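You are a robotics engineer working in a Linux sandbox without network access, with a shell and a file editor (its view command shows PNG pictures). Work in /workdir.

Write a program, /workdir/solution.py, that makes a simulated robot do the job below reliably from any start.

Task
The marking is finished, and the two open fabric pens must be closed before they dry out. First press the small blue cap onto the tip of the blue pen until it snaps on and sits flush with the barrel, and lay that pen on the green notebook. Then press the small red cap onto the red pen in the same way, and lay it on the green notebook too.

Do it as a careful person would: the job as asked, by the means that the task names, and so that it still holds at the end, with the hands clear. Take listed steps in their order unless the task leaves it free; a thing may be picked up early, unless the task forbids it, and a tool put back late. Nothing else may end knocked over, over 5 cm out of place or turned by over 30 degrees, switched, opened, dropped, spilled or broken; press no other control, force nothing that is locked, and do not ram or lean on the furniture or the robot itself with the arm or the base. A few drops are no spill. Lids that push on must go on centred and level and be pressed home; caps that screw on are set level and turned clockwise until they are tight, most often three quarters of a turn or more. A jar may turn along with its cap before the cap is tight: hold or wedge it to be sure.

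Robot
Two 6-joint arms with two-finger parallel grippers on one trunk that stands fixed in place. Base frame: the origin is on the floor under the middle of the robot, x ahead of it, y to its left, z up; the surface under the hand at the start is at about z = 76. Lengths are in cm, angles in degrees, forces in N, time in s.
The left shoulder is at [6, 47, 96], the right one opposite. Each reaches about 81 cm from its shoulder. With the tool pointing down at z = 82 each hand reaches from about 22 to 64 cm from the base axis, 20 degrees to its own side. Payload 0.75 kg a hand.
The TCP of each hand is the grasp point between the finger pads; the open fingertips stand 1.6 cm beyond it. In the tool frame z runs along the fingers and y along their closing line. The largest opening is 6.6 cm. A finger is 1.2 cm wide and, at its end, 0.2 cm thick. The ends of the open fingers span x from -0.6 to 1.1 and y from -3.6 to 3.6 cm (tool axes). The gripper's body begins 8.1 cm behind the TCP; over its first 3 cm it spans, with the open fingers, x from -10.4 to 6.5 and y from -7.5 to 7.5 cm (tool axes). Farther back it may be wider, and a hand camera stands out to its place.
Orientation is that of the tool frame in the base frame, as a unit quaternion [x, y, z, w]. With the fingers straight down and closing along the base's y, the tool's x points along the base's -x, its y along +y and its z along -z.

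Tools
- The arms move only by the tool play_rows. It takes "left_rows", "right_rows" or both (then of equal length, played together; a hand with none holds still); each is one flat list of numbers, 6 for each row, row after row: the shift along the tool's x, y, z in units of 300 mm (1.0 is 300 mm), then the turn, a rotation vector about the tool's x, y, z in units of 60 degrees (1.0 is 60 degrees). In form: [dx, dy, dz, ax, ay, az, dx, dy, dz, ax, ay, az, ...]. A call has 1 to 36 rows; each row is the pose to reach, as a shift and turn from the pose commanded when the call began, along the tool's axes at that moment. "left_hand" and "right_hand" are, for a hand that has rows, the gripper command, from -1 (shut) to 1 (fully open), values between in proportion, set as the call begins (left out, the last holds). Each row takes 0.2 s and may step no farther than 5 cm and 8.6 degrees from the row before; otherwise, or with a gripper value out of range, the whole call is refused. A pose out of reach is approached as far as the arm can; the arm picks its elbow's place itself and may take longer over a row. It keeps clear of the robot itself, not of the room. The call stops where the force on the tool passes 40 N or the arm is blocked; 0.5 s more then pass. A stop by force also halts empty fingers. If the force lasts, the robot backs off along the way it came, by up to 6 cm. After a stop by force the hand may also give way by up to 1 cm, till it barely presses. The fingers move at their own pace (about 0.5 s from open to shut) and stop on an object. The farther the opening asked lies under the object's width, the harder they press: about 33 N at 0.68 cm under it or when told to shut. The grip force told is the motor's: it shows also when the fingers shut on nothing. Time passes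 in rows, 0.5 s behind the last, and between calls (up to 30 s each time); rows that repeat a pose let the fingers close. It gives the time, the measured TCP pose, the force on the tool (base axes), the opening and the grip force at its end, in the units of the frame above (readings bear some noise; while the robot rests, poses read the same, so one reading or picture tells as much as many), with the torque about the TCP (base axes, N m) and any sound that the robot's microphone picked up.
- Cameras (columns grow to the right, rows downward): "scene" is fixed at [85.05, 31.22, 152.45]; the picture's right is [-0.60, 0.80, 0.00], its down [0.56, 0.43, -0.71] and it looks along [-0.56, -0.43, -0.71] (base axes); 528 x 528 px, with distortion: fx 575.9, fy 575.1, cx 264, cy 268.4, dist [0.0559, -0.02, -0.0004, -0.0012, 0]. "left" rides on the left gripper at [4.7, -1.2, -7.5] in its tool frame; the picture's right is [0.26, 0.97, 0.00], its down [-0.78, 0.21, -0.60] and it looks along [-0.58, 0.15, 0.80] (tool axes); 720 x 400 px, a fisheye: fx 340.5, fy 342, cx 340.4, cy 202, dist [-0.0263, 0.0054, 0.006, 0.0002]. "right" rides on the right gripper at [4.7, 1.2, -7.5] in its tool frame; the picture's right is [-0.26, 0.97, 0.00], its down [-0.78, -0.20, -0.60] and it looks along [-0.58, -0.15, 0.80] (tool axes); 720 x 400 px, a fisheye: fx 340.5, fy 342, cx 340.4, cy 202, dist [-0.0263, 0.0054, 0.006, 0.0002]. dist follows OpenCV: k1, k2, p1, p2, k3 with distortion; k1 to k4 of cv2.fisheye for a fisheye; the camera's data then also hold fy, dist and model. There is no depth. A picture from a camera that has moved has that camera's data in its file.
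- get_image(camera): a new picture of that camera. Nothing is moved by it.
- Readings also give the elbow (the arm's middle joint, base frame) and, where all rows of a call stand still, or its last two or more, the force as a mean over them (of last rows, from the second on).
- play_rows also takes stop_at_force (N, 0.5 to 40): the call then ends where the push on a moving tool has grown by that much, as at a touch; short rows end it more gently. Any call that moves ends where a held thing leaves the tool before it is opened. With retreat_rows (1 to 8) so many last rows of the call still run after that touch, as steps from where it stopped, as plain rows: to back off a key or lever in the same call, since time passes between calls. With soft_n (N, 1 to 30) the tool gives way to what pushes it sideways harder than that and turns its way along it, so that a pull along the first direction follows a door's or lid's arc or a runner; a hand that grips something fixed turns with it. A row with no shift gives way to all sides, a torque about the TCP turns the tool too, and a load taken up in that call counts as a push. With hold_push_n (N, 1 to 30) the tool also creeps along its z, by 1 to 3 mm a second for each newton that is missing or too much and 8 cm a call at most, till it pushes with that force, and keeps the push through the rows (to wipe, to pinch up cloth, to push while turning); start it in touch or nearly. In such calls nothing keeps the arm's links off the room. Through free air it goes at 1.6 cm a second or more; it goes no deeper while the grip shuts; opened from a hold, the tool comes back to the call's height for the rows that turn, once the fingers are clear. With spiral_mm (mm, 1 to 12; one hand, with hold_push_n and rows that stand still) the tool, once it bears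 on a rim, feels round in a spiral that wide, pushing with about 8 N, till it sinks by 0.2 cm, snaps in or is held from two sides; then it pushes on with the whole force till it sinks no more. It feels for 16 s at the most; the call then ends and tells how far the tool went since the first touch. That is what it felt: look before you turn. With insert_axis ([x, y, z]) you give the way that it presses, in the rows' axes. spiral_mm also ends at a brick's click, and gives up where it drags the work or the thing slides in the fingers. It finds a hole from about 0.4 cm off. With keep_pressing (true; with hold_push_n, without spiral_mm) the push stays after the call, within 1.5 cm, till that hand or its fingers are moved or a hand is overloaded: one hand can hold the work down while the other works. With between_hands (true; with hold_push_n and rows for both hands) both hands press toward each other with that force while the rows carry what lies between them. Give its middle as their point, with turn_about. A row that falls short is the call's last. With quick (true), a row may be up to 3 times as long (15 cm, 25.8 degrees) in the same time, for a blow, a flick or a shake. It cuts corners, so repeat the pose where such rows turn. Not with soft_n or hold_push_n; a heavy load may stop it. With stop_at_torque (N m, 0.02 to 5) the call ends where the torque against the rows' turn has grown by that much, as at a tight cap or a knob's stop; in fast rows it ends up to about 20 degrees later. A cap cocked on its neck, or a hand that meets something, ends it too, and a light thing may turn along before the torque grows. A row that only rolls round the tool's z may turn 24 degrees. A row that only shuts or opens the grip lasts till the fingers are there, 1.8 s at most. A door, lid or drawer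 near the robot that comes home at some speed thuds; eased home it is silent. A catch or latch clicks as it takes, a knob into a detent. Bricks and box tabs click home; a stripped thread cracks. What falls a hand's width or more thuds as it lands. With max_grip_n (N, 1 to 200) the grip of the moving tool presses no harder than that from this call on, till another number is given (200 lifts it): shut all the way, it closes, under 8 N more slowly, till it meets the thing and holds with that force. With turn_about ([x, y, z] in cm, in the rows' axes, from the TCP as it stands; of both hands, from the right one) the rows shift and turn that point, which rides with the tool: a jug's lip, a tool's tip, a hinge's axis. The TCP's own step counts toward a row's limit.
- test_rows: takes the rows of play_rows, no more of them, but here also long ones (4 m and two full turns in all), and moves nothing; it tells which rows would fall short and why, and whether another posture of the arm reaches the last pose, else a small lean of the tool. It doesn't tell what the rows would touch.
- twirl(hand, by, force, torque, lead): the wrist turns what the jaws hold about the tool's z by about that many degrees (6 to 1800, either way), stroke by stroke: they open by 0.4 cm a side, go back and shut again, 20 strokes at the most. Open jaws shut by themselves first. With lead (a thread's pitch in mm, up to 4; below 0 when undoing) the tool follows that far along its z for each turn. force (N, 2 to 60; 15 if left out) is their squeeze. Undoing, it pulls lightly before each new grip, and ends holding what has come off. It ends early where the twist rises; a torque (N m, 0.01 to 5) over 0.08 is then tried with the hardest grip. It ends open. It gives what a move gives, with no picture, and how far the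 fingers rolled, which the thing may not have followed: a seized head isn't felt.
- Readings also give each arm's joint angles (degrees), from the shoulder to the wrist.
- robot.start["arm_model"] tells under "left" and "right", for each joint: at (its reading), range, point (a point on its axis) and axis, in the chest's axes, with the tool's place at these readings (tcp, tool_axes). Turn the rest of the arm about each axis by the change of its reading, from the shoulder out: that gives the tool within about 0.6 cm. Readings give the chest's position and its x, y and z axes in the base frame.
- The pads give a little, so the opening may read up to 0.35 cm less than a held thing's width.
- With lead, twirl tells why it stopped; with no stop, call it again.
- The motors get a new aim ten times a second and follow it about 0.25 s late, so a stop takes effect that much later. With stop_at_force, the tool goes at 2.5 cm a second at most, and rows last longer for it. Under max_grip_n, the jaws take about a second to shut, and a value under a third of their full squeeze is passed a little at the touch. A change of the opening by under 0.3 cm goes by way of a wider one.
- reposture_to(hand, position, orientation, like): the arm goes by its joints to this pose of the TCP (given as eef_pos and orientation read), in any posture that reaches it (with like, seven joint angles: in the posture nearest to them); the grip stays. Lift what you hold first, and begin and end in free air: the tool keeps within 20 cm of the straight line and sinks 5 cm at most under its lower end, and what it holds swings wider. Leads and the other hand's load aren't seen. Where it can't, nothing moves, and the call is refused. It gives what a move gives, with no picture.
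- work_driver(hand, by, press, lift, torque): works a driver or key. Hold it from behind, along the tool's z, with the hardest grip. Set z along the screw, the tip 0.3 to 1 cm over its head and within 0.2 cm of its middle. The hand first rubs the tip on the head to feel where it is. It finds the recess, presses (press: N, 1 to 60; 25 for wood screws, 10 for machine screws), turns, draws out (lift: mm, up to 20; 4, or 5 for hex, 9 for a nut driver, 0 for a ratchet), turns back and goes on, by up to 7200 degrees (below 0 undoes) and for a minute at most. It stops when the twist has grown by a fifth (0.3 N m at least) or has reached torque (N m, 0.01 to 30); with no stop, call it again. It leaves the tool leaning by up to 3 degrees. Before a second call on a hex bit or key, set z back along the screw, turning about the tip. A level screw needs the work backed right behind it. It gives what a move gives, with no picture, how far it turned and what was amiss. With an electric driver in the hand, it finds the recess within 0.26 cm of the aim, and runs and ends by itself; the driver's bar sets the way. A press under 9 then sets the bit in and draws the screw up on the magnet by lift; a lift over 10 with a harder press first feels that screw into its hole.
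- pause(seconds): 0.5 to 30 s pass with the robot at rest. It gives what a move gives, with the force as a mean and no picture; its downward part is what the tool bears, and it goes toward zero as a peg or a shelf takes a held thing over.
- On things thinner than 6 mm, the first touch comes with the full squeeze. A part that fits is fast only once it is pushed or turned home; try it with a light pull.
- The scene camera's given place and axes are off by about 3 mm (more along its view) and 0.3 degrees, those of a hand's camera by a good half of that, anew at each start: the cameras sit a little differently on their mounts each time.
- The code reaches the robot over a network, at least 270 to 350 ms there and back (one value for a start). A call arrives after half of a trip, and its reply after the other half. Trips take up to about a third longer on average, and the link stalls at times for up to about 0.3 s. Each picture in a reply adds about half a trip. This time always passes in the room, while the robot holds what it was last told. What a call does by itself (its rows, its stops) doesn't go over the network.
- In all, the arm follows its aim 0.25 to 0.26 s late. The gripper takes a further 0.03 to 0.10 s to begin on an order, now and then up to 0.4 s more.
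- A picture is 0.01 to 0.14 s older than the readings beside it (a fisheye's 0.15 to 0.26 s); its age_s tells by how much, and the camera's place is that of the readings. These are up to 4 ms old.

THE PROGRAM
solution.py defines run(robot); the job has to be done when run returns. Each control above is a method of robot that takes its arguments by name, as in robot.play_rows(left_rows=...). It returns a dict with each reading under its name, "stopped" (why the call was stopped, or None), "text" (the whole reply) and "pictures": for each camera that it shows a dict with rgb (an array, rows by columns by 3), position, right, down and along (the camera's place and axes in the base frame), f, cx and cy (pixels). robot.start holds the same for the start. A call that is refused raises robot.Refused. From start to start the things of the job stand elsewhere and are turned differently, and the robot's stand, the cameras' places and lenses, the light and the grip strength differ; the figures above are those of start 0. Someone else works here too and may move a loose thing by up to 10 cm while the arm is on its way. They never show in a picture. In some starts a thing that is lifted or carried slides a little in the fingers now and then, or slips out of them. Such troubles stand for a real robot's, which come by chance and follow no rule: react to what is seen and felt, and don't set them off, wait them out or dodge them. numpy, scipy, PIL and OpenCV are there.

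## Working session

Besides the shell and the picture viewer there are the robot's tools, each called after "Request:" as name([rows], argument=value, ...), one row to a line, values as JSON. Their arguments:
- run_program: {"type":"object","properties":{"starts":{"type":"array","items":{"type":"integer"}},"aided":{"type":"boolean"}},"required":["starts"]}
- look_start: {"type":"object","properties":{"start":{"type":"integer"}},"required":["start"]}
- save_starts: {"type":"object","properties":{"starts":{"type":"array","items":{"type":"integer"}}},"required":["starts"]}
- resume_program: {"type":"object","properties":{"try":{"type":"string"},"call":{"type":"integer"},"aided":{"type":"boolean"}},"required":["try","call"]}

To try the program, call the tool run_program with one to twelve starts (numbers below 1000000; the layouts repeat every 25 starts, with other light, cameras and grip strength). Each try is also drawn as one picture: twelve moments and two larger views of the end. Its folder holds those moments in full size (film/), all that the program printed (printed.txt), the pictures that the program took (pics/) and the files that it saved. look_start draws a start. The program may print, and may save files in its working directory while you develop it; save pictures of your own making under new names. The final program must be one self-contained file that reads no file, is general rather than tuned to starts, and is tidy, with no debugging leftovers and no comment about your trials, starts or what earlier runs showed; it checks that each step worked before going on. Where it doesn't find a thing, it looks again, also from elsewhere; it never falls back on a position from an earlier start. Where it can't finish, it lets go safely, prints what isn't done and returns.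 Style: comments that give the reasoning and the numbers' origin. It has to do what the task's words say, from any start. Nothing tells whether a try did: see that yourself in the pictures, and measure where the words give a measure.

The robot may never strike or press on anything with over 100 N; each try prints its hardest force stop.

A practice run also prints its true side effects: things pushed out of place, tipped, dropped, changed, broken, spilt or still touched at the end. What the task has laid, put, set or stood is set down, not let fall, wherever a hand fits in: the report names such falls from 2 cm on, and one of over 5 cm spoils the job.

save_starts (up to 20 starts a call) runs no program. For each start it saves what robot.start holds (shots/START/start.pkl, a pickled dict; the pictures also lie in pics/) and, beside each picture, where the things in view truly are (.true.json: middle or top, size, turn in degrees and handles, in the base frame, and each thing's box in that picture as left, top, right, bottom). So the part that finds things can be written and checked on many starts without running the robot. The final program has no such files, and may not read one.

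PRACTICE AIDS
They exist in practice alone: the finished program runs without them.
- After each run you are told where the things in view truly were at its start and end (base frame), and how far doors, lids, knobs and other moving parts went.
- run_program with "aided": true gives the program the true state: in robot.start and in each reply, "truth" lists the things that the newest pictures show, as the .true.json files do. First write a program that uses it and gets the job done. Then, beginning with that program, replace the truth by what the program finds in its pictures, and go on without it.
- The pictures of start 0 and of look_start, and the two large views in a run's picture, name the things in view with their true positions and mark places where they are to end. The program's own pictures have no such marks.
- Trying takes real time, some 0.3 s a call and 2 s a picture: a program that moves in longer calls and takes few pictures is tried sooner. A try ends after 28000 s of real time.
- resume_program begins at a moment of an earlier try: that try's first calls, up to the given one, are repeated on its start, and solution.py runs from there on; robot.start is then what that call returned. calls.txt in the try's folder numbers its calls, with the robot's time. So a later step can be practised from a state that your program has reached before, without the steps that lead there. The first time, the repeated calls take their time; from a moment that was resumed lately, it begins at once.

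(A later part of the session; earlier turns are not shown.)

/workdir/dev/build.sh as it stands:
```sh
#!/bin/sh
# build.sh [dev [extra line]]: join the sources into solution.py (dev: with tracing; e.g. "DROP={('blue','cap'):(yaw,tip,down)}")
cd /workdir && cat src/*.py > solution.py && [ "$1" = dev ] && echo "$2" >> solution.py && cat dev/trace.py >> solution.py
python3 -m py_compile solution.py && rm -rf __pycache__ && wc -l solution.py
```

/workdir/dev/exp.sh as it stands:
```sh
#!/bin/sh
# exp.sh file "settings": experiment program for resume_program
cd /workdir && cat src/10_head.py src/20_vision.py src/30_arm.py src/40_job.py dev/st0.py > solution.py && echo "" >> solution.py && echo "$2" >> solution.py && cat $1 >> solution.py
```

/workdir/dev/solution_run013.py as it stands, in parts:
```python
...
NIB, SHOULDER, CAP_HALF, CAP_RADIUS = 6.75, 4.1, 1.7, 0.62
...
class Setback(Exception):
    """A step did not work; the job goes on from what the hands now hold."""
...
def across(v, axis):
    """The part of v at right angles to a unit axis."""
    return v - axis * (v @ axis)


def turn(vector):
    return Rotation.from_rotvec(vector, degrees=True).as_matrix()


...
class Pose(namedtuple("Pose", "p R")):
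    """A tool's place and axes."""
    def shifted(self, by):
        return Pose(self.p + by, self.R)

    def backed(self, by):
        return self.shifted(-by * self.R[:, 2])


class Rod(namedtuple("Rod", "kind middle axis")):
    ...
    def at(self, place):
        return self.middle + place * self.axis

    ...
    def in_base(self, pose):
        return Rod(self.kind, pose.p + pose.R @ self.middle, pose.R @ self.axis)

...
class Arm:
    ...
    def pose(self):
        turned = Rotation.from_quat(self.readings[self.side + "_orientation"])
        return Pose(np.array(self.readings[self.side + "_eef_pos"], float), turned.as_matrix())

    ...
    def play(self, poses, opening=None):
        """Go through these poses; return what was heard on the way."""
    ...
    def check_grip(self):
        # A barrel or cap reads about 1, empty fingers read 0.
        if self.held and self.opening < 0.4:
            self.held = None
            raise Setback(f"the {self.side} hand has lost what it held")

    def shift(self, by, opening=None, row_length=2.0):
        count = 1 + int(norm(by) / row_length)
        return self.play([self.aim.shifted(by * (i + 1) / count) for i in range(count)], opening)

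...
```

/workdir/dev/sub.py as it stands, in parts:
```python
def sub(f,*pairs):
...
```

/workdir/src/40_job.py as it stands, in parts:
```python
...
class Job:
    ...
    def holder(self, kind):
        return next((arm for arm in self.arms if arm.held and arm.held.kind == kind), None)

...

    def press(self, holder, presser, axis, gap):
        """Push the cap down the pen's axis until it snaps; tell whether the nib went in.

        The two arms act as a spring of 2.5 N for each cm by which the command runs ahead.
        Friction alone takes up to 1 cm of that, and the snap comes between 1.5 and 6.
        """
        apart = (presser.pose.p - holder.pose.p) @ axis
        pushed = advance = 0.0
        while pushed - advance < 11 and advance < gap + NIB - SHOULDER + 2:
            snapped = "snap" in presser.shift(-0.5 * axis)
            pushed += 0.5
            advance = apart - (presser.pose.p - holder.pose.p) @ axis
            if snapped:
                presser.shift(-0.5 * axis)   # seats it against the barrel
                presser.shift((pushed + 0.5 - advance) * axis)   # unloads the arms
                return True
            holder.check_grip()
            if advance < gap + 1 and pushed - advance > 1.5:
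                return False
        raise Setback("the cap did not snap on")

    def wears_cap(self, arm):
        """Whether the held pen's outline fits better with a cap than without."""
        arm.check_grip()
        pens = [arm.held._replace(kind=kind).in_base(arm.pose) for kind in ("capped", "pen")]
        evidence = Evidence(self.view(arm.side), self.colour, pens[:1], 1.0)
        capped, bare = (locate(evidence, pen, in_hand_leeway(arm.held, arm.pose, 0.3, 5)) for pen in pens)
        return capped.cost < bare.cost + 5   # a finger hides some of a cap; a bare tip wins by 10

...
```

```bash
cd /workdir && cat dev/sub.py && cat > /tmp/ed.py <<'EOF'
exec(open('dev/sub.py').read())
s=open('src/40_job.py').read()
a=s.index('    def press(self'); b=s.index('    def wears_cap')
s=s[:a]+'''    def press(self, holder, presser, axis, gap):
        """Push the cap down the pen's axis until it snaps; tell whether the nib went in.

        The two arms act as a spring of 2.5 N for each cm by which the command leads.
        Friction takes up to 1 of that lead and the snap about 2; from 8 on the pen slides.
        A cap that sits a few degrees askew binds, so it is rocked while it is pushed.
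        """
        apart = (presser.pose.p - holder.pose.p) @ axis
        tilts = [turn(3 * turn(way * axis) @ holder.pose.R[:, 1]) for way in range(0, 390, 30)]
        heard, pushed, advance = "", 0.0, 0.0
        while "snap" not in heard and pushed - advance < 6.5 and advance < gap + NIB - SHOULDER + 2:
            poses = [presser.aim.shifted(-0.5 * axis)]
            if pushed - advance > 1.5:
                if advance < gap + 1:
                    return False
                neck = presser.held.in_base(poses[0]).at(0.7 - CAP_HALF)
                poses += [poses[0].turned(tilt, neck) for tilt in tilts] + poses
            heard = presser.play(poses)
            holder.check_grip()
            pushed += 0.5
            advance = apart - (presser.pose.p - holder.pose.p) @ axis
        heard += presser.shift(-0.5 * axis)   # seats it against the barrel
        heard += presser.shift((pushed + 0.5 - advance) * axis)   # unloads the arms
        if "snap" not in heard:
            raise Setback("the cap did not snap on")
        return True

'''+s[b:]
open('src/40_job.py','w').write(s)
sub('h','''    def backed(self, by):''','''    def turned(self, by, about):
        return Pose(about + by @ (self.p - about), by @ self.R)

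    def backed(self, by):''')
EOF
python3 /tmp/ed.py; dev/build.sh dev; (time python3 dev/mock.py 0 3:3 | tail -5) 2>&1; python3 dev/mock.py 5 1:1 | tail -3
```

```text
def sub(f,*pairs):
    f={'h':'src/10_head.py','v':'src/20_vision.py','a':'src/30_arm.py','j':'src/40_job.py'}.get(f,f); s=open(f).read()
    for a,b in zip(pairs[::2],pairs[1::2]):
        if isinstance(a,tuple):
            assert s.count(a[0])==1,(f,a,s.count(a[0])); i=s.index(a[0]); j=s.index(a[1],i+1); s=s[:i]+b+s[j:]
        else:
            assert s.count(a)==1,(f,a,s.count(a)); s=s.replace(a,b)
    open(f,'w').write(s)
1331 solution.py
Trying again: the right hand has lost what it held.
Trying again: the cap did not snap on.
Giving up: the cap did not snap on. Not done: cap the blue pen; lay the blue pen on the notebook; cap the red pen; lay the red pen on the notebook; see that the blue pen still lies there.
FELL ('blue', 'pen') 1.0481249509513475
FAILED t 461 calls 229 pics 75 [-30.1, -32.3, -8.7, -22.7]

real	1m16.950s
user	1m30.962s
sys	0m0.451s
FELL ('red', 'pen') 1.0611647533707043
Both pens are capped and lie on the notebook.
OK t 258 calls 128 pics 43 [3.3, 3.2]
```

```bash
cd /workdir && cat dev/mock.py; python3 dev/mock.py 0 3:3 | tail -30
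```

```text
"""Kinematic mock for logic tests: python3 dev/mock.py start [trouble seed]"""
import glob,sys
for f in sorted(glob.glob('src/*.py')): exec(open(f).read())
import pickle,json,os
V=os.environ.get('V')
if V: exec(open('dev/trace.py').read())
np.set_printoptions(precision=2,suppress=True,linewidth=200)
class Mock:
    class Refused(Exception): pass
    def __init__(s,n,seed=None):
        s.start=st=pickle.load(open(f'shots/{n}/start.pkl','rb')); T=json.load(open(f'shots/{n}/pics/000_scene.true.json'))['things']
        s.rng=None if seed is None else np.random.default_rng(seed)
        s.cmd={h:Pose(np.array(st[h+'_eef_pos']),Rotation.from_quat(st[h+'_orientation']).as_matrix()) for h in('left','right')}; s.pose=dict(s.cmd)
        s.mount={h:(s.pose[h].R.T@(View(st['pictures'][h]).eye-s.pose[h].p),s.pose[h].R.T@View(st['pictures'][h]).R) for h in s.cmd}
        s.w={h:6.6 for h in s.cmd}; s.held={h:None for h in s.cmd}; s.o={}; s.t=0; s.pics=0; s.calls=0
        for c in('blue','red'):
            t=[t for t in T if c in t['name']][0]; a=np.radians(t['yaw']+90); s.o[c,'pen']=Rod('pen',np.array(t['centre']),np.array([np.cos(a),np.sin(a),0]))
        for c,t in zip(('red','blue'),sorted([t for t in T if 'cap' in t['name']],key=lambda t:t['centre'][0])): s.o[c,'cap']=Rod('cap',np.array(t['centre']),UP)
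        t=[t for t in T if t['name']=='notebook'][0]; s.book=Book(np.array(t['centre']),turn((t['yaw']+90)*UP),BOOK_SIZE,0); s.rays={}; s.n=n
        if s.rng: s.events={int(k):s.rng.choice(['drop','move','slide']) for k in s.rng.integers(2,170,3)}
        else: s.events={}
    def ground(s,p): return BOOK_TOP if s.book.margins(p[None])[0]>0 else TABLE
    def drop(s,k,far):
        r=s.o[k]; m=r.middle.copy(); ax=r.axis
        if far: m[:2]+=s.rng.normal(size=2)*4; ax=turn(s.rng.uniform(0,360)*UP)@X
        stands=r.kind=='cap' and ax[2]>.9
        m[2]=s.ground(m)+(1.7 if stands else .55)
        if not far and r.middle[2]-m[2]>1: print('FELL',k,r.middle[2]-m[2])
        s.o[k]=Rod(r.kind,m,UP if stands else unit(flat(ax)))
    def play_rows(s,**k):
        h='left' if 'left_rows' in k else 'right'; o='left' if h=='right' else 'right'; rows=np.reshape(k[h+'_rows'],(-1,6)); p,R=prev=s.cmd[h]; rep={'stopped':None,'text':'t:'}; s.calls+=1
        assert 1<=len(rows)<=36
        arm=Arm(s,s.start,h)
        for r in rows:
            c=Pose(p+R@r[:3]*30,R@turn(r[3:]*60))
            if np.linalg.norm(c.p-prev.p)>5 or np.linalg.norm(turn_vector(prev.R.T@c.R))>8.6: raise RuntimeError(('step',c.p-prev.p,turn_vector(prev.R.T@c.R)))
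            w=arm.wrist(c); st=arm.forearm(c)[1]
            if st>59 or st<17 or not -105<w[1]<126 or abs(w[2])>175 and abs(w[1])>4 or np.abs(w-arm.wrist(prev)).max()>30 and abs(w[1])>4 and abs(arm.wrist(prev)[1])>4: print('KIN',s.calls,h,c.p,w,arm.wrist(prev),st)
            prev=c
        s.cmd[h]=c; s.t+=.2*len(rows)+.85
        low=min((c.p+c.R@[x,y,1.6])[2] for x in(-.4,.9) for y in(-.7,.7)); s.pose[h]=c=c.shifted(UP*max(0,s.ground(c.p)-low))
        if s.held[h]:
            key,r=s.held[h]; s.o[key]=r.in_base(c)
            pen=s.o.get((key[0],'pen'))
            if key[1]=='cap':
                d=s.o[key].at(-CAP_HALF)-pen.at(SHOULDER)
                if np.linalg.norm(across(d,pen.axis))<.35 and -1<d@pen.axis<0:
                    rep['heard']='snap'; del s.o[key]; s.o[key[0],'pen']=pen._replace(kind='capped'); s.held[h]=None; s.held[o]=(s.held[o][0],s.held[o][1]._replace(kind='capped'))
        if h+'_hand' in k:
            w=3.3*(k[h+'_hand']+1); s.w[h]=w
            if w<.5:
                for key,r in s.o.items():
                    t=r.in_tool(c); sp=np.linspace(*t.spine()[[0,-1]],80)
                    if np.any((abs(sp[:,0]-.25)<.6)&(abs(sp[:,1])<1.4)&(sp[:,2]<1.55)&(sp[:,2]>-1)): s.held[h]=key,Rod(r.kind,across(t.middle,Y),unit(across(t.axis,Y))); s.w[h]=.9
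            elif s.held[h]:
                key=s.held[h][0]; s.held[h]=None
                if not(s.held[o] and s.held[o][0]==key): s.drop(key,False)
        e=s.events.pop(s.calls,None)
        if e in('drop','slide'):
            if s.held[h] and len(rows)>3 and h+'_hand' not in k and not (s.n==5 and e=='drop'):
                print('EVENT',e,s.calls,h,s.held[h][0],end=' ')
                key=s.held[h][0]
                if e=='drop': s.drop(key,True); s.held[h]=None; s.w[h]=0; rep['stopped']='left the hand'
                else: r=s.held[h][1]; s.held[h]=key,(r._replace(middle=r.middle-.5*r.axis) if r.kind=='cap' else Rod(r.kind,PADS+turn(-21*Y)@(r.middle-PADS),turn(-21*Y)@r.axis))
                print(s.o[key].middle,s.o[key].axis)
            else: s.events[s.calls+1]=e
        elif e=='move':
            d=turn(s.rng.uniform(0,360)*UP)@X*s.rng.uniform(3,10); free=[k for k,r in s.o.items() if r.middle[2]<78 and r.kind!='capped' and all(not x or x[0]!=k for x in s.held.values())]; i=s.rng.integers(len(free)+1)
            if i<len(free):
                if s.book.margins(s.o[free[i]].spine()+d).max()<-1: s.o[free[i]]=s.o[free[i]].changed(np.r_[d,0,0,0]); print('EVENT move',s.calls,free[i],d)
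            elif not any(r.kind=='capped' and r.middle[2]<79 for r in s.o.values()) and d[0]>0: s.book=s.book._replace(middle=s.book.middle+d); print('EVENT book',s.calls,d)
        for a in s.cmd: rep.update({a+'_eef_pos':list(s.pose[a].p),a+'_orientation':Rotation.from_matrix(s.pose[a].R).as_quat(),a+'_grip_width':s.w[a]})
        rep['t']=s.t; return rep
    def get_image(s,camera):
        pic=dict(s.start['pictures'][camera]); s.pics+=1; s.t+=.5
        if camera!='scene':
            P=s.pose[camera]; e,R=s.mount[camera]; pic['position']=P.p+P.R@e; pic['right'],pic['down'],pic['along']=(P.R@R).T
        v=View(pic); H,W=v.rgb.shape[:2]
        if camera not in s.rays: yy,xx=np.mgrid[:H,:W]; s.rays[camera]=v.rays(np.c_[xx.ravel(),yy.ravel()])@v.R
        rays=s.rays[camera]@v.R.T; im=np.full((H*W,3),90,np.uint8)
        im[(rays[:,2]<0)&(s.book.margins(v.eye+rays*((BOOK_TOP-v.eye[2])/rays[:,2:]))>0)]=(110,200,110)
        for (c,_),r in sorted(s.o.items(),key=lambda kv:-np.linalg.norm(kv[1].middle-v.eye)):
            d=r.spine()-v.eye; n=np.linalg.norm(d,axis=1); i=np.flatnonzero((rays@(d/n[:,None]).T>np.cos(1.1/n)).any(1))
            if len(i): im[i[clearance(v.eye,rays[i],r)<0]]=(40,70,170) if c=='blue' else (220,50,50)
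            if len(i) and r.kind=='cap' and (v.eye-r.at(-1.7))@r.axis<0: im[i[clearance(v.eye,rays[i],r,[MOUTH])<-.03]]=10
        pic['rgb']=im.reshape(H,W,3); return {'pictures':{camera:pic},'text':'taken','stopped':None}
if __name__=='__main__':
  for a in sys.argv[1:]:
    m=Mock(*map(int,a.split(':'))); print('=====',a); run(m)
    ok=len(m.o)==2 and all(m.book.margins(r.spine()).min()>0 and r.middle[2]<78.2 for r in m.o.values())
    print('OK' if ok else 'FAILED',f't {m.t:.0f} calls {m.calls} pics {m.pics}',[round(float(m.book.margins(r.spine()).min()),1) for r in m.o.values()])
===== 0
FELL ('blue', 'pen') 1.914810531877805
FELL ('red', 'pen') 1.9177943059113147
Both pens are capped and lie on the notebook.
OK t 260 calls 124 pics 43 [3.2, 3.2]
===== 3:3
EVENT drop 16 right ('blue', 'cap') [ 34.74 -13.82  76.55] [-0.91  0.41  0.  ]
Trying again: the right hand has lost what it held.
EVENT slide 32 right ('blue', 'cap') [ 36.72  -0.02 105.45] [-0.02 -0.01 -1.  ]
Trying again: the cap did not snap on.
Trying again: the cap did not snap on.
Trying again: the cap did not snap on.
Trying again: the cap did not snap on.
EVENT drop 138 right ('blue', 'cap') [ 22.23 -30.71  76.55] [-0.1 -1.   0. ]
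Trying again: the right hand has lost what it held.
Trying again: the cap did not snap on.
Giving up: the cap did not snap on. Not done: cap the blue pen; lay the blue pen on the notebook; cap the red pen; lay the red pen on the notebook; see that the blue pen still lies there.
FELL ('blue', 'pen') 1.0481249509513475
FAILED t 461 calls 229 pics 75 [-30.1, -32.3, -8.7, -22.7]
```

```bash
cd /workdir && cat > /tmp/ed.py <<'EOF'
exec(open('dev/sub.py').read())
sub('dev/mock.py','''                d=s.o[key].at(-CAP_HALF)-pen.at(SHOULDER)
                if np''','''                d=s.o[key].at(-CAP_HALF)-pen.at(SHOULDER); e=s.o[key].at(CAP_HALF)-pen.at(NIB)
                if s.o[key].axis@pen.axis<-.9:
                    if np.linalg.norm(across(e,pen.axis))<.6 and -4<e@pen.axis<0: s.pose[h]=c=c.shifted(-(e@pen.axis)*pen.axis); s.o[key]=r.in_base(c)
                elif np''')
EOF
python3 /tmp/ed.py; python3 dev/mock.py 3:3 | tail -30
```

```text
===== 3:3
EVENT drop 16 right ('blue', 'cap') [ 34.74 -13.82  76.55] [-0.91  0.41  0.  ]
Trying again: the right hand has lost what it held.
EVENT slide 32 right ('blue', 'cap') [ 36.72  -0.02 105.45] [-0.02 -0.01 -1.  ]
Trying again: the nib has not gone into the cap.
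Trying again: the right hand finds no place for the cap.
Trying again: the right hand finds no place for the cap.
Trying again: the right hand finds no place for the cap.
Trying again: the right hand finds no place for the cap.
Trying again: the right hand finds no place for the cap.
Giving up: the right hand finds no place for the cap. Not done: cap the blue pen; lay the blue pen on the notebook; cap the red pen; lay the red pen on the notebook; see that the blue pen still lies there.
While withdrawing: the right hand finds no place for the cap.
FELL ('blue', 'pen') 1.0481249509514043
FAILED t 132 calls 62 pics 24 [-30.1, -32.3, -8.7, -15.8]
```

Request:
run_program(starts=[18,19,20,21,22,23,24,10,14,16], aided=true)

```text
start 18: the program ran to its end; ended at 324 s after 189 calls; force stops 0; side effects: none; picture: runs/016_start18/film.png
truly, at the start (base frame, cm): blue fabric pen middle [46.3, 8.7, 76.5], turned -3.0 degrees; notebook middle [60.6, -19.4, 76.7], turned -78.0 degrees; red fabric pen middle [38.3, 8.7, 76.5], turned -3.0 degrees; pen cap middle [36.0, -12.0, 77.7], turned -90.0 degrees; pen cap middle [42.0, -12.0, 77.7], turned -90.0 degrees; pattern weight middle [64.0, 18.5, 77.5], turned -90.0 degrees
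truly, at the end (base frame, cm): blue fabric pen middle [59.0, -22.5, 77.9], turned -66.0 degrees; notebook middle [60.4, -19.5, 76.7], turned -78.0 degrees; red fabric pen middle [59.1, -18.2, 77.9], turned -64.0 degrees; pen cap middle [64.1, -19.8, 78.0], turned -63.0 degrees; pattern weight middle [64.0, 18.5, 77.5], turned -90.0 degrees; pen cap middle [64.2, -15.6, 78.0], turned -64.0 degrees
187 Both pens are capped and lie on the notebook.

start 19: the program ran to its end; ended at 327 s after 205 calls; force stops 0; side effects: none; picture: runs/016_start19/film.png
truly, at the start (base frame, cm): blue fabric pen middle [41.3, 13.7, 76.5], turned -3.0 degrees; notebook middle [51.3, -13.9, 76.7], turned 82.0 degrees; red fabric pen middle [33.3, 13.7, 76.5], turned -3.0 degrees; pen cap middle [37.0, -7.0, 77.7], turned -90.0 degrees; pen cap middle [31.0, -7.0, 77.7], turned -90.0 degrees; pocket welt piece middle [67.0, -12.0, 76.1], its own corners [[58.0, -7.0, 76.0], [58.0, -17.0, 76.0], [76.0, -17.0, 76.1], [76.0, -7.0, 76.0]], 100% lying open; pattern weight middle [59.0, 23.5, 77.5], turned -90.0 degrees
truly, at the end (base frame, cm): blue fabric pen middle [50.5, -11.7, 77.9], turned -117.0 degrees; notebook middle [51.2, -14.0, 76.7], turned 82.0 degrees; red fabric pen middle [50.0, -16.3, 77.9], turned -115.0 degrees; pen cap middle [55.3, -18.7, 78.0], turned -115.0 degrees; pen cap middle [55.8, -14.0, 78.0], turned -116.0 degrees; pattern weight middle [66.5, 23.7, 77.5], turned -70.0 degrees
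100 Trying again: the red pen is not before the left hand.
107 Trying again: the red pen does not lie as it did.
203 Both pens are capped and lie on the notebook.

start 20: the program ran to its end; ended at 364 s after 200 calls; force stops 0; side effects: none; picture: runs/016_start20/film.png
truly, at the start (base frame, cm): blue fabric pen middle [41.3, 13.7, 76.5], turned -3.0 degrees; notebook middle [40.5, -20.4, 76.6], turned -178.0 degrees; red fabric pen middle [33.3, 13.7, 76.5], turned -3.0 degrees; pen cap middle [37.0, -7.0, 77.7], turned -90.0 degrees; pen cap middle [31.0, -7.0, 77.7], turned -90.0 degrees; pattern weight middle [59.0, 23.5, 77.5], turned -90.0 degrees; pocket welt piece middle [67.0, -12.0, 76.1], its own corners [[58.0, -7.0, 76.0], [58.0, -17.0, 76.0], [76.0, -17.0, 76.1], [76.0, -7.0, 76.0]], 100% lying open; pattern weight middle [66.5, 23.7, 77.5], turned -70.0 degrees
truly, at the end (base frame, cm): blue fabric pen middle [42.0, -21.0, 77.9], turned 18.0 degrees; notebook middle [40.5, -20.4, 76.6], turned -178.0 degrees; red fabric pen middle [38.5, -21.0, 77.9], turned 17.0 degrees; pen cap middle [36.8, -15.4, 77.9], turned 17.0 degrees; pen cap middle [40.2, -15.6, 77.9], turned 18.0 degrees; pattern weight middle [59.0, 23.5, 77.5], turned -90.0 degrees; pattern weight middle [66.5, 23.7, 77.5], turned -70.0 degrees
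8 Trying again: the blue pen does not lie as it did.
11 Trying again: the blue pen is not where it was seen.
198 Both pens are capped and lie on the notebook.

start 21: the program ran to its end; ended at 313 s after 181 calls; force stops 1, the hardest at 40 N; side effects: none; picture: runs/016_start21/film.png
truly, at the start (base frame, cm): blue fabric pen middle [41.3, 8.7, 76.5], turned -3.0 degrees; notebook middle [51.4, -20.8, 76.7], turned 99.0 degrees; red fabric pen middle [33.3, 8.7, 76.5], turned -3.0 degrees; pen cap middle [37.0, -12.0, 77.7], turned -90.0 degrees; pen cap middle [31.0, -12.0, 77.7], turned -90.0 degrees; pattern weight middle [59.0, 18.5, 77.5], turned -90.0 degrees; pocket welt piece middle [67.0, -17.0, 76.1], its own corners [[58.0, -12.0, 76.0], [58.0, -22.0, 76.0], [76.0, -22.0, 76.1], [76.0, -12.0, 76.0]], 100% lying open; pattern weight middle [66.5, 18.7, 77.5], turned -70.0 degrees
truly, at the end (base frame, cm): blue fabric pen middle [51.6, -22.3, 77.9], turned -69.0 degrees; notebook middle [51.6, -20.8, 76.7], turned 98.0 degrees; red fabric pen middle [51.6, -18.2, 77.9], turned -70.0 degrees; pen cap middle [57.0, -20.2, 78.0], turned -70.0 degrees; pen cap middle [57.0, -16.2, 78.0], turned -70.0 degrees; pattern weight middle [59.0, 18.5, 77.5], turned -90.0 degrees; pattern weight middle [66.5, 18.7, 77.5], turned -70.0 degrees
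170    !! 170 ['stopped in row 3 (right hand): the force on the tool passed its limit at 40 N (the readings are from after the stop); the commanded pose is now the measured one']
179 Both pens are capped and lie on the notebook.

start 22: the program ran to its end; ended at 235 s after 134 calls; force stops 0; side effects: none; picture: runs/016_start22/film.png
truly, at the start (base frame, cm): blue fabric pen middle [41.3, 3.7, 76.5], turned -3.0 degrees; notebook middle [51.6, -24.2, 76.7], turned 76.0 degrees; red fabric pen middle [33.3, 3.7, 76.5], turned -3.0 degrees; pen cap middle [37.0, -17.0, 77.7], turned -90.0 degrees; pen cap middle [31.0, -17.0, 77.7], turned -90.0 degrees; pocket welt piece middle [67.0, -22.0, 76.1], its own corners [[58.0, -17.0, 76.0], [58.0, -27.0, 76.0], [76.0, -27.0, 76.1], [76.0, -17.0, 76.0]], 100% lying open; pattern weight middle [59.0, 13.5, 77.5], turned -90.0 degrees
truly, at the end (base frame, cm): blue fabric pen middle [40.1, -5.7, 76.5], turned 178.0 degrees; notebook middle [51.6, -24.2, 76.7], turned 76.0 degrees; red fabric pen middle [33.3, 3.7, 76.5], turned -3.0 degrees; pen cap middle [31.0, -17.0, 77.7], turned -90.0 degrees; pen cap middle [37.0, -17.0, 77.7], turned -90.0 degrees; pattern weight middle [59.0, 13.5, 77.5], turned -90.0 degrees; pocket welt piece middle [67.0, -22.0, 76.1], its own corners [[58.0, -17.0, 76.0], [58.0, -27.0, 76.0], [76.0, -27.0, 76.1], [76.0, -17.0, 76.0]], 100% lying open; pattern weight middle [66.5, 13.7, 77.5], turned -70.0 degrees
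5 Trying again: the blue pen is not before the left hand.
8 Trying again: the blue pen is not where it was seen.
39 Trying again: the left hand missed the pen.
53 Trying again: the left hand missed the pen.
67 Trying again: the left hand missed the pen.
81 Trying again: the left hand missed the pen.
95 Trying again: the left hand missed the pen.
109 Giving up: the left hand missed the pen. Not done: cap the blue pen; lay the blue pen on the notebook; cap the red pen; lay the red pen on the notebook; see that the blue pen still lies there.

start 23: the program ran to its end; ended at 313 s after 198 calls; force stops 0; side effects: none; picture: runs/016_start23/film.png
truly, at the start (base frame, cm): blue fabric pen middle [41.3, 18.7, 76.5], turned -3.0 degrees; notebook middle [48.0, -4.9, 76.6], turned -3.0 degrees; red fabric pen middle [33.3, 18.7, 76.5], turned -3.0 degrees; pattern weight middle [59.0, 28.5, 77.5], turned -90.0 degrees; pen cap middle [31.0, -2.0, 77.7], turned -90.0 degrees; pen cap middle [37.0, -2.0, 77.7], turned -90.0 degrees; pattern weight middle [66.5, 28.7, 77.5], turned -70.0 degrees; pattern weight middle [74.0, 28.3, 77.5], turned -50.0 degrees
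truly, at the end (base frame, cm): blue fabric pen middle [49.5, -5.3, 77.9], turned -18.0 degrees; notebook middle [48.0, -4.9, 76.6], turned -3.0 degrees; red fabric pen middle [44.6, -5.1, 77.9], turned -16.0 degrees; pen cap middle [46.2, 0.5, 77.9], turned -18.0 degrees; pen cap middle [51.0, 0.3, 77.9], turned -18.0 degrees; pattern weight middle [66.5, 28.7, 77.5], turned -70.0 degrees
5 Trying again: the blue pen is not before the left hand.
196 Both pens are capped and lie on the notebook.

start 24: the program ran to its end; ended at 305 s after 166 calls; force stops 5, the hardest at 40 N; side effects: none; picture: runs/016_start24/film.png
truly, at the start (base frame, cm): blue fabric pen middle [46.3, 8.7, 76.5], turned -3.0 degrees; notebook middle [56.2, -22.1, 76.7], turned 86.0 degrees; red fabric pen middle [38.3, 8.7, 76.5], turned -3.0 degrees; pen cap middle [36.0, -12.0, 77.7], turned -90.0 degrees; pen cap middle [42.0, -12.0, 77.7], turned -90.0 degrees; pattern weight middle [64.0, 18.5, 77.5], turned -90.0 degrees; pattern weight middle [71.5, 18.7, 77.5], turned -70.0 degrees
truly, at the end (base frame, cm): blue fabric pen middle [45.0, 7.5, 76.5], turned 121.0 degrees; notebook middle [56.2, -22.1, 76.7], turned 86.0 degrees; red fabric pen middle [38.3, 8.7, 76.5], turned -3.0 degrees; pen cap middle [36.0, -12.0, 77.7], turned -90.0 degrees; pen cap middle [42.0, -12.0, 77.7], turned -90.0 degrees; pattern weight middle [64.0, 18.5, 77.5], turned -90.0 degrees
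p) (hand on the other arm); the commanded pose is now the measured one.
48 Trying again: the right hand missed the pen.
59    !! 59 ['stopped in row 7 (right hand): the force on the tool passed its limit at 40 N (the readings are from after the stop) (hand on the other arm); the commanded pose is now the measured one']
60 Trying again: stopped in row 7 (right hand): the force on the tool passed its limit at 40 N (the readings are from after the stop) (hand on the other arm); the commanded pose is now the measured one.
74 Trying again: the right hand missed the pen.
85    !! 85 ['stopped in row 7 (right hand): the force on the tool passed its limit at 40 N (the readings are from after the stop) (hand on the other arm); the commanded pose is now the measured one']
86 Trying again: stopped in row 7 (right hand): the force on the tool passed its limit at 40 N (the readings are from after the stop) (hand on the other arm); the commanded pose is now the measured one.
97    !! 97 ['stopped in row 7 (right hand): the force on the tool passed its limit at 40 N (the readings are from after the stop) (hand on the other arm); the commanded pose is now the measured one']
98 Trying again: stopped in row 7 (right hand): the force on the tool passed its limit at 40 N (the readings are from after the stop) (hand on the other arm); the commanded pose is now the measured one.
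109    !! 109 ['stopped in row 7 (right hand): the force on the tool passed its limit at 40 N (the readings are from after the stop) (hand on the other arm); the commanded pose is now the measured one']
110 Trying again: stopped in row 7 (right hand): the force on the tool passed its limit at 40 N (the readings are from after the stop) (hand on the other arm); the commanded pose is now the measured one.
130    !! 130 ["left hand out of reach, approached as far as the arm can: row 10 (row 10: the arm can't take that pose from this posture; short by 0.5 cm and 2.0 degrees)"]
131    !! 131 ["left hand out of reach, approached as far as the arm can: row 1 (row 1: the arm can't take that pose from this posture; short by 0.8 cm and 4.0 degrees)"]
132    !! 132 ["left hand out of reach, approached as far as the arm can: row 1 (row 1: the arm can't take that pose from this posture; short by 0.7 cm and 4.0 degrees)"]
132 Giving up: the left arm cannot get there. Not done: cap the blue pen; lay the blue pen on the notebook; cap the red pen; lay the red pen on the notebook; see that the blue pen still lies there.

start 10: the program ran to its end; ended at 327 s after 197 calls; force stops 0; side effects: none; picture: runs/016_start10/film.png
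truly, at the start (base frame, cm): blue fabric pen middle [46.3, 8.7, 76.5], turned -3.0 degrees; notebook middle [55.6, -20.6, 76.7], turned 98.0 degrees; red fabric pen middle [38.3, 8.7, 76.5], turned -3.0 degrees; pen cap middle [42.0, -12.0, 77.7], turned -90.0 degrees; pen cap middle [36.0, -12.0, 77.7], turned -90.0 degrees; pattern weight middle [64.0, 18.5, 77.5], turned -90.0 degrees; pattern weight middle [71.5, 18.7, 77.5], turned -70.0 degrees; pocket welt piece middle [72.0, -17.0, 76.1], its own corners [[63.0, -12.0, 76.0], [63.0, -22.0, 76.0], [81.0, -22.0, 76.1], [81.0, -12.0, 76.0]], 100% lying open
truly, at the end (base frame, cm): blue fabric pen middle [55.9, -21.1, 77.9], turned -70.0 degrees; notebook middle [55.6, -20.6, 76.7], turned 99.0 degrees; red fabric pen middle [55.2, -17.9, 77.9], turned -70.0 degrees; pen cap middle [61.3, -19.1, 78.0], turned -72.0 degrees; pen cap middle [60.7, -15.9, 78.0], turned -71.0 degrees; pattern weight middle [64.0, 18.5, 77.5], turned -90.0 degrees
195 Both pens are capped and lie on the notebook.

start 14: the program ran to its end; ended at 319 s after 203 calls; force stops 0; side effects: none; picture: runs/016_start14/film.png
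truly, at the start (base frame, cm): blue fabric pen middle [41.3, 13.7, 76.5], turned -3.0 degrees; notebook middle [50.1, -14.4, 76.7], turned 94.0 degrees; red fabric pen middle [33.3, 13.7, 76.5], turned -3.0 degrees; pen cap middle [31.0, -7.0, 77.7], turned -90.0 degrees; pen cap middle [37.0, -7.0, 77.7], turned -90.0 degrees; pattern weight middle [59.0, 23.5, 77.5], turned -90.0 degrees
truly, at the end (base frame, cm): blue fabric pen middle [49.1, -17.3, 77.9], turned -74.0 degrees; notebook middle [49.9, -14.5, 76.6], turned 94.0 degrees; red fabric pen middle [49.0, -13.8, 77.9], turned -74.0 degrees; pen cap middle [54.6, -15.7, 77.9], turned -76.0 degrees; pen cap middle [54.6, -12.2, 77.9], turned -75.0 degrees; pattern weight middle [59.0, 23.5, 77.5], turned -90.0 degrees; pattern weight middle [66.5, 23.7, 77.5], turned -70.0 degrees
96 Trying again: the red pen is not before the left hand.
201 Both pens are capped and lie on the notebook.

start 16: the program ran to its end; ended at 296 s after 185 calls; force stops 0; side effects: none; picture: runs/016_start16/film.png
truly, at the start (base frame, cm): blue fabric pen middle [41.3, 13.7, 76.5], turned -3.0 degrees; notebook middle [51.4, -15.4, 76.7], turned -77.0 degrees; red fabric pen middle [33.3, 13.7, 76.5], turned -3.0 degrees; pen cap middle [31.0, -7.0, 77.7], turned -90.0 degrees; pen cap middle [37.0, -7.0, 77.7], turned -90.0 degrees; pattern weight middle [59.0, 23.5, 77.5], turned -90.0 degrees; pattern weight middle [66.5, 23.7, 77.5], turned -70.0 degrees; pocket welt piece middle [67.0, -12.0, 76.1], its own corners [[58.0, -7.0, 76.0], [58.0, -17.0, 76.0], [76.0, -17.0, 76.1], [76.0, -7.0, 76.0]], 100% lying open
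truly, at the end (base frame, cm): blue fabric pen middle [50.6, -18.8, 77.9], turned -61.0 degrees; notebook middle [51.2, -15.5, 76.7], turned -77.0 degrees; red fabric pen middle [49.7, -14.8, 77.9], turned -62.0 degrees; pen cap middle [55.6, -16.0, 78.0], turned -61.0 degrees; pen cap middle [54.7, -12.0, 78.0], turned -64.0 degrees; pattern weight middle [59.0, 23.5, 77.5], turned -90.0 degrees; pattern weight middle [66.5, 23.7, 77.5], turned -70.0 degrees
183 Both pens are capped and lie on the notebook.
```

```bash
cd /workdir; cat dev/tr.sh; dev/tr.sh 016 22 0 55 260
```

```text
#!/bin/sh
# tr.sh run start from to [width]
awk -v a=$3 -v b=$4 '/^[0-9]/{n=$1+0} n>=a && n<=b' runs/$(printf %03d $1)_start$2/trace.txt | sed 's/  */ /g; s/\[ /[/g' | cut -c1-${5:-230}awk: fatal: cannot open file `runs/014_start22/trace.txt' for reading: No such file or directory
```

```bash
cd /workdir && dev/tr.sh 016 24 0 62 260; python3 dev/press.py '016*' | cut -c1-30
```

```text
016_10 52 snap 2.55/2.2 H [-0.
016_10 146 snap 2.30/1.9 H [ 0
016_14 46 snap 2.28/1.9 H [-0.
016_14 151 snap 1.87/1.5 H [-0
016_16 48 snap 2.67/2.1 H [-0.
016_16 137 snap 2.46/1.8 H [-0
016_18 48 snap 2.17/1.9 H [-0.
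016_18 140 snap 2.48/2.3 H [-0
016_19 50 snap 2.38/2.0 H [-0.
016_19 156 snap 2.37/1.9 H [ 0
016_20 66 snap 2.92/3.8 H [ 0.
016_20 155 snap 2.26/1.8 H [-0
016_21 51 snap 2.50/1.9 H [-0.
016_21 137 snap 2.20/2.2 H [-0
016_23 57 snap 2.42/1.9 H [-0.
016_23 149 snap 2.34/2.0 H [-0awk: fatal: cannot open file `runs/014_start24/trace.txt' for reading: No such file or directory
```

```bash
cd /workdir && dev/tr.sh 16 22 0 55 260
```

```text
0 0s resting_rods view0 blue pen [37. 0. 96.] 65 -> [pen[41.13 4.18 76.51][0.05 1. 0. ]] 
0 0s resting_rods view0 blue cap [41.13 4.18 76.51] 65 -> [cap[36.98 -16.51 77.67][0.02 0. 1. ]] 
0 0s resting_rods view0 red pen [36.98 -16.51 77.67] 65 -> [pen[33.15 4.1 76.46][0.04 1. -0. ]] 
0 0s resting_rods view0 red cap [36.98 -16.51 77.67] 65 -> [cap[30.94 -16.51 77.67][0.02 0. 1. ]] 
 TRUE [('blue fa', [41.3, 3.7, 76.5], -3.0, 90), ('noteboo', [51.6, -24.2, 76.7], 76.0, 0), ('red fab', [33.3, 3.7, 76.5], -3.0, 90), ('pen cap', [37.0, -17.0, 77.7], -90.0, 0), ('pen cap', [31.0, -17.0, 77.7], -90.0, 0)]
1 0s find_book -> None [51.58 -23.53 76.85] [21.38 14.91]
3 4s resting_rods view3 blue pen [41.13 4.18 76.51] 14 -> [pen[40.91 3.89 76.41][-0.02 1. -0.01]] 
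4 8s settle left P[40.87 6.14 79.78]z[0. 0. -1.]x[0.02 -1. 0. ] -> None at [41.01 5.96 79.8 ] lead [-0.14 0.18 -0.72]
 TRUE [('blue fa', [40.3, -5.0, 76.5], -3.0, 90)]
5 8s sight left pen[40.91 3.89 76.41][-0.02 1. -0.01] 0.60 0.30 RAISED Setback('the blue pen is not before the left hand')
Trying again: the blue pen is not before the left hand.
8 11s resting_rods view8 blue pen [40.91 3.89 76.41] 14 -> [] 
Trying again: the blue pen is not where it was seen.
9 11s resting_rods view9 blue pen [36.98 -16.51 77.67] 65 -> [pen[40.24 -4.58 76.47][0.06 1. 0.01]] 
13 22s resting_rods view13 blue pen [40.24 -4.58 76.47] 14 -> [pen[40.36 -5.12 76.34][0.02 1. -0.01]] 
14 25s settle right P[40.33 -6.47 79.76]z[0. 0. -1.]x[-0.02 -1. 0. ] -> None at [40.36 -6.51 79.35] lead [-0.03 0.04 -0.29]
15 25s sight right pen[40.36 -5.12 76.34][0.02 1. -0.01] 0.60 0.30 -> [pen[40.44 -5.13 76.22][0.02 1. 0. ], True] a1.00 f0.99
16 28s settle right P[40.41 -6.48 79.12]z[0. 0. -1.]x[-0.02 -1. 0. ] -> None at [40.43 -6.44 79.1 ] lead [-0.06 0. -0.27]
23 37s lower right -> True at [40.53 -6.46 77.56] lead [-0.06 0. -0.27]
24 39s grip right pen[40.44 -5.13 76.22][0.02 1. 0. ] -> None held pen[-1.28 0. 1.33][-1. 0. -0.01] w0.9
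 TRUE [('blue fa', [40.1, -5.4, 82.0], -11.0, 92)]
26 40s held_match view26 pen[-1.28 0. 1.33][-1. 0. -0.01] -> [pen[-1.36 -0.06 1.36][-1. 0. -0.01] a1.00 f0.94 c90.1, False] gain 0.4
 TRUE [('blue fa', [37.1, -0.6, 96.6], 42.0, 0)]
29 48s held_match view29 pen[-1.28 0. 1.33][-1. 0. -0.01] -> [pen[-1.27 -0.02 1.51][-1. 0. 0.] a1.00 f0.92 c74.3, False] gain 0.1
 TRUE [('blue fa', [37.0, -0.5, 96.6], 42.0, 0)]
31 53s sight left pen[37.33 0.09 96.27][-0.01 0.02 1. ] 2.50 1.00 -> [pen[40.64 -0.1 97.69][0.01 0.07 1. ], True] a1.00 f0.88
 TRUE [('blue fa', [37.0, -0.5, 96.5], 42.0, 0)]
33 56s sight left pen[40.64 -0.1 97.69][0.01 0.07 1. ] 2.50 1.00 -> [pen[40.57 -0.78 98.32][0. 0.09 1. ], True] a1.00 f0.84
35 58s sight left pen[40.57 -0.78 98.32][0. 0.09 1. ] 0.50 0.50 -> [pen[39.93 -0.77 98.22][0.02 0.09 1. ], True] a1.00 f0.99
36 61s settle left P[39.64 -0.06 100.49]z[0.55 -0.83 0.07]x[-0.02 -0.09 -1. ] -> None at [39.4 0.35 100.31] lead [0.1 -0.23 -0.53]
38 64s grip left pen[39.93 -0.77 98.22][0.02 0.09 1. ] RAISED Setback('the left hand missed the pen')
39 66s hand_over right [1.90, 0] RAISED Setback('the left hand missed the pen')
Trying again: the left hand missed the pen.
 TRUE [('blue fa', [37.1, -0.5, 96.4], 42.0, 2)]
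40 66s held_match view40 pen[-1.28 0. 1.33][-1. 0. -0.01] -> [pen[-1.22 0. 1.56][-1. 0. 0.02] a1.00 f0.93 c74.9, False] gain 0.7
 TRUE [('blue fa', [37.0, -0.5, 96.4], 42.0, 2)]
43 73s held_match view43 pen[-1.28 0. 1.33][-1. 0. -0.01] -> [pen[-1.23 -0. 1.55][-1. 0. 0.02] a1.00 f0.93 c72.5, False] gain 0.6
 TRUE [('blue fa', [37.0, -0.5, 96.3], 43.0, 2)]
45 78s sight left pen[37.29 0.14 95.97][-0. 0.03 1. ] 2.50 1.00 -> [pen[40.58 0.06 97.38][0.03 0.09 1. ], True] a1.00 f0.86
47 80s sight left pen[40.58 0.06 97.38][0.03 0.09 1. ] 2.50 1.00 -> [pen[40.56 -0.61 98.13][0.03 0.11 0.99], True] a1.00 f0.85
49 83s sight left pen[40.56 -0.61 98.13][0.03 0.11 0.99] 0.50 0.50 -> [pen[39.95 -0.67 97.99][0.04 0.11 0.99], True] a1.00 f0.99
50 86s settle left P[39.71 0.1 100.25]z[0.55 -0.83 0.07]x[-0.04 -0.11 -0.99] -> None at [39.66 0.18 100.26] lead [0.14 -0.32 -0.54]
52 89s grip left pen[39.95 -0.67 97.99][0.04 0.11 0.99] RAISED Setback('the left hand missed the pen')
53 91s hand_over right [1.90, 0] RAISED Setback('the left hand missed the pen')
Trying again: the left hand missed the pen.
 TRUE [('blue fa', [37.1, -0.5, 96.2], 43.0, 3)]
54 91s held_match view54 pen[-1.28 0. 1.33][-1. 0. -0.01] -> [pen[-1.17 -0.01 1.61][-1. 0.01 0.04] a1.00 f0.93 c74.4, False] gain 1.9
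```

```bash
cd /workdir && dev/tr.sh 16 24 0 62 260
```

```text
0 0s resting_rods view0 blue pen [37. 0. 96.] 65 -> [pen[45.6 8.82 76.43][0.06 1. 0.01]] 
0 0s resting_rods view0 blue cap [45.6 8.82 76.43] 65 -> [cap[41.52 -11.78 77.63][0.01 -0. 1. ]] 
0 0s resting_rods view0 red pen [41.52 -11.78 77.63] 65 -> [pen[37.52 8.84 76.39][0.05 1. 0.01]] 
0 0s resting_rods view0 red cap [41.52 -11.78 77.63] 65 -> [cap[35.48 -11.75 77.64][0.01 -0.01 1. ]] 
 TRUE [('blue fa', [46.3, 8.7, 76.5], -3.0, 90), ('noteboo', [56.2, -22.1, 76.7], 86.0, 0), ('red fab', [38.3, 8.7, 76.5], -3.0, 90), ('pen cap', [36.0, -12.0, 77.7], -90.0, 0), ('pen cap', [42.0, -12.0, 77.7], -90.0, 0)]
1 0s find_book -> None [55.82 -21.73 76.85] [21.91 15.01]
3 4s resting_rods view3 blue pen [45.6 8.82 76.43] 14 -> [pen[46.12 8.7 76.77][0.02 1. 0.01]] 
4 7s settle left P[46.16 10.95 80.18]z[0. 0. -1.]x[-0.02 -1. 0. ] -> None at [46.39 10.76 80.42] lead [-0.23 0.19 -0.94]
 TRUE [('blue fa', [46.9, 16.0, 76.5], -3.0, 90)]
5 7s sight left pen[46.12 8.7 76.77][0.02 1. 0.01] 0.60 0.30 -> [pen[46.61 10.01 77.08][0.04 0.98 0.19], True] a0.89 f0.61
6 11s settle left P[46.69 12.22 80.34]z[0. 0. -1.]x[-0.04 -1. 0. ] -> None at [46.73 12.33 80.15] lead [-0.26 0.09 -0.75]
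15 23s lower left -> True at [46.72 12.27 77.77] lead [-0.26 0.09 -0.75]
16 25s grip left pen[46.61 10.01 77.08][0.04 0.98 0.19] -> None held pen[2.13 0. 0.67][-0.98 0. -0.2 ] w0.88
 TRUE [('blue fa', [46.2, 16.5, 82.3], -25.0, 90)]
18 27s held_match view18 pen[2.13 0. 0.67][-0.98 0. -0.2 ] -> [pen[-0.09 -0.08 0.12][-0.99 -0.02 -0.14] a0.99 f0.70 c116.1, True] gain 20.9
 TRUE [('blue fa', [36.4, -1.4, 100.7], -58.0, 4)]
22 37s held_match view22 pen[-0.09 -0.08 0.12][-0.99 -0.02 -0.14] -> [pen[-0.19 -0.21 0.19][-0.99 -0.03 -0.16] a1.00 f0.63 c129.5, False] gain 0.8
 TRUE [('blue fa', [36.4, -1.4, 100.5], -58.0, 4)]
25 44s sight right pen[37.07 -0.06 96.73][-0.15 0.11 0.98] 2.50 1.00 -> [pen[33.3 2.39 101.53][-0.11 -0.06 0.99], True] a0.98 f0.84
27 46s sight right pen[33.3 2.39 101.53][-0.11 -0.06 0.99] 2.50 1.00 -> [pen[34.05 2.07 101.89][-0.18 -0.1 0.98], True] a0.99 f0.80
 TRUE [('blue fa', [37.0, -1.0, 100.5], -57.0, 4)]
29 49s sight right pen[34.05 2.07 101.89][-0.18 -0.1 0.98] 0.50 0.50 -> [pen[34.66 1.68 101.33][-0.16 -0.07 0.98], True] a1.00 f0.77
 !! 31 ['stopped in row 7 (right hand): the force on the tool passed its limit at 40 N (the readings are from after the stop) (hand on the other arm); the commanded pose is now the measured one']
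31 55s settle right P[34.95 1.44 97.51]z[0.53 0.83 0.14]x[0.16 0.07 -0.98] RAISED Stop('stopped in row 7 (right hand): the force on the tool passed its limit at 40 N (the readings are from after the stop) (hand on the other arm); the commanded pose is now the 
32 56s hand_over left [-1.70, 0] RAISED Stop('stopped in row 7 (right hand): the force on the tool passed its limit at 40 N (the readings are from after the stop) (hand on the other arm); the commanded pose is now the measured one')
Trying again: stopped in row 7 (right hand): the force on the tool passed its limit at 40 N (the readings are from after the stop) (hand on the other arm); the commanded pose is now the measured one.
 TRUE [('blue fa', [39.8, 0.9, 100.3], -53.0, 3)]
33 56s held_match view33 pen[-0.09 -0.08 0.12][-0.99 -0.02 -0.14] -> [pen[-0.18 -0.2 0.21][-0.99 -0.02 -0.16] a1.00 f0.65 c126.2, False] gain 0.6
 TRUE [('blue fa', [39.7, 0.9, 100.3], -53.0, 3)]
36 63s held_match view36 pen[-0.09 -0.08 0.12][-0.99 -0.02 -0.14] -> [pen[-0.17 -0.21 0.21][-0.99 -0.02 -0.16] a1.00 f0.64 c127.4, False] gain 0.6
38 69s sight right pen[40.15 2.2 96.35][-0.13 0.11 0.99] 2.50 1.00 -> [pen[36.53 4.62 101.28][-0.11 -0.08 0.99], True] a0.99 f0.81
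40 72s sight right pen[36.53 4.62 101.28][-0.11 -0.08 0.99] 2.50 1.00 -> [pen[36.92 3.89 101.2 ][-0.12 -0.05 0.99], True] a1.00 f0.80
42 74s sight right pen[36.92 3.89 101.2 ][-0.12 -0.05 0.99] 0.50 0.50 -> [pen[37.23 3.63 101.13][-0.14 -0.04 0.99], True] a1.00 f0.78
45 82s settle right P[37.42 3.3 97.31]z[0.54 0.84 0.11]x[0.14 0.04 -0.99] -> None at [37.36 3.33 97.12] lead [-0.11 0.79 1.54]
47 86s grip right pen[37.23 3.63 101.13][-0.14 -0.04 0.99] RAISED Setback('the right hand missed the pen')
48 87s hand_over left [-1.70, 0] RAISED Setback('the right hand missed the pen')
Trying again: the right hand missed the pen.
 TRUE [('blue fa', [39.8, 1.0, 100.9], -53.0, 2)]
49 87s held_match view49 pen[-0.09 -0.08 0.12][-0.99 -0.02 -0.14] -> [pen[-0.19 -0.22 0.21][-0.99 -0.02 -0.16] a1.00 f0.64 c122.5, False] gain 0.6
 TRUE [('blue fa', [39.8, 1.0, 100.8], -53.0, 2)]
52 94s held_match view52 pen[-0.09 -0.08 0.12][-0.99 -0.02 -0.14] -> [pen[-0.17 -0.2 0.22][-0.99 -0.02 -0.16] a1.00 f0.65 c124.9, False] gain 0.5
 TRUE [('blue fa', [39.7, 1.0, 100.7], -53.0, 2)]
54 100s sight right pen[40.23 2.25 96.82][-0.14 0.12 0.98] 2.50 1.00 -> [pen[36.65 4.9 101.79][-0.11 -0.06 0.99], True] a0.99 f0.81
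 TRUE [('blue fa', [39.7, 0.9, 100.7], -53.0, 2)]
56 102s sight right pen[36.65 4.9 101.79][-0.11 -0.06 0.99] 2.50 1.00 -> [pen[37.1 4.15 101.7 ][-0.14 -0.05 0.99], True] a0.99 f0.79
 TRUE [('blue fa', [40.0, 1.2, 100.7], -53.0, 2)]
58 105s sight right pen[37.1 4.15 101.7 ][-0.14 -0.05 0.99] 0.50 0.50 -> [pen[37.58 3.94 101.47][-0.14 -0.03 0.99], True] a1.00 f0.78
 !! 59 ['stopped in row 7 (right hand): the force on the tool passed its limit at 40 N (the readings are from after the stop) (hand on the other arm); the commanded pose is now the measured one']
59 108s settle right P[37.77 3.57 97.66]z[0.54 0.84 0.1 ]x[0.14 0.03 -0.99] RAISED Stop('stopped in row 7 (right hand): the force on the tool passed its limit at 40 N (the readings are from after the stop) (hand on the other arm); the commanded pose is now the
60 110s hand_over left [-1.70, 0] RAISED Stop('stopped in row 7 (right hand): the force on the tool passed its limit at 40 N (the readings are from after the stop) (hand on the other arm); the commanded pose is now the measured one')
Trying again: stopped in row 7 (right hand): the force on the tool passed its limit at 40 N (the readings are from after the stop) (hand on the other arm); the commanded pose is now the measured one.
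 TRUE [('blue fa', [42.7, 3.3, 101.2], -48.0, 1)]
61 110s held_match view61 pen[-0.09 -0.08 0.12][-0.99 -0.02 -0.14] -> [pen[-0.19 -0.2 0.21][-0.99 -0.02 -0.16] a1.00 f0.65 c123.1, False] gain 0.6
 TRUE [('blue fa', [42.6, 3.3, 101.2], -49.0, 1)]
```

```bash
cd /workdir && cat dev/full.py dev/calls.py; python3 dev/full.py 016_24:5,18,22,29,42,58; python3 dev/calls.py 016_22 left 33 40
```

```text
"""python3 dev/full.py run:call,call ...: overlay the logged fits on whole pictures"""
import glob,sys
for f in ('src/10_head.py','src/20_vision.py','dev/draw.py'): exec(open(f).read())
ims=[]
for a in sys.argv[1:]:
    run,want=a.split(':'); L,C=load(run)
    for n in map(int,want.split(',')):
        F=[e for e in L if e[0]=='fit' and e[1]==n]; v=viewof(C[n]); col=[e for e in L if e[0]=='fit' and e[1]<=n+1][-1][3]
        im=draw(v,col,[Rod(*e[2]) for e in F],(110,0,610,400),1); cv2.putText(im,f'{run}:{n}',(4,20),0,.7,(255,0,255),2); ims.append(im)
mont(ims,min(3,len(ims)),'/tmp/m.png')
"""python3 dev/calls.py run side a b"""
import glob,sys
for f in ('src/10_head.py','src/20_vision.py','dev/draw.py'): exec(open(f).read())
L,C=load(sys.argv[1]); h=sys.argv[2]
for a,b in zip(sys.argv[3::2],sys.argv[4::2]):
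  for e in L:
    if e[0]=='call' and int(a)<=e[1]<=int(b) and e[2]!='get_image':
        r=e[3]; print(e[1],r['t'],np.array(r[h+'_eef_pos']),'F',np.array(r[h+'_force']),'w',r[h+'_grip_width'],r[h+'_finger_force'],np.array(r[h+'_joint angles']),r.get('heard',''),r['stopped'] or '')
  print()
34 58.0 [ 38.58   2.65 100.96] F [-8.2 11.9  3.5] w 3.0 0.1 [ 52.2  19.8   0.  120.   -5.2 -54.5   6.5]  
36 60.9 [ 39.4    0.35 100.31] F [-7.3 11.   2.8] w 3.0 0.1 [ 53.4  23.4   0.  114.5  -3.7 -52.1   6.3]  
37 62.8 [ 39.32   0.23 100.32] F [-4.9  7.2  4.2] w 0.46 32.9 [ 53.5  23.5   0.  114.4  -3.7 -52.1   6.4]  
38 64.4 [ 39.34   0.21 100.33] F [-6.6  8.7  4.5] w 2.96 0.0 [ 53.5  23.5   0.  114.4  -3.7 -52.1   6.4]  
39 66.0 [36.25  4.79 98.47] F [  6.4 -11.8  -7.1] w 2.96 0.2 [ 53.   18.8   0.  127.4  -4.1 -59.    6.4]  
```

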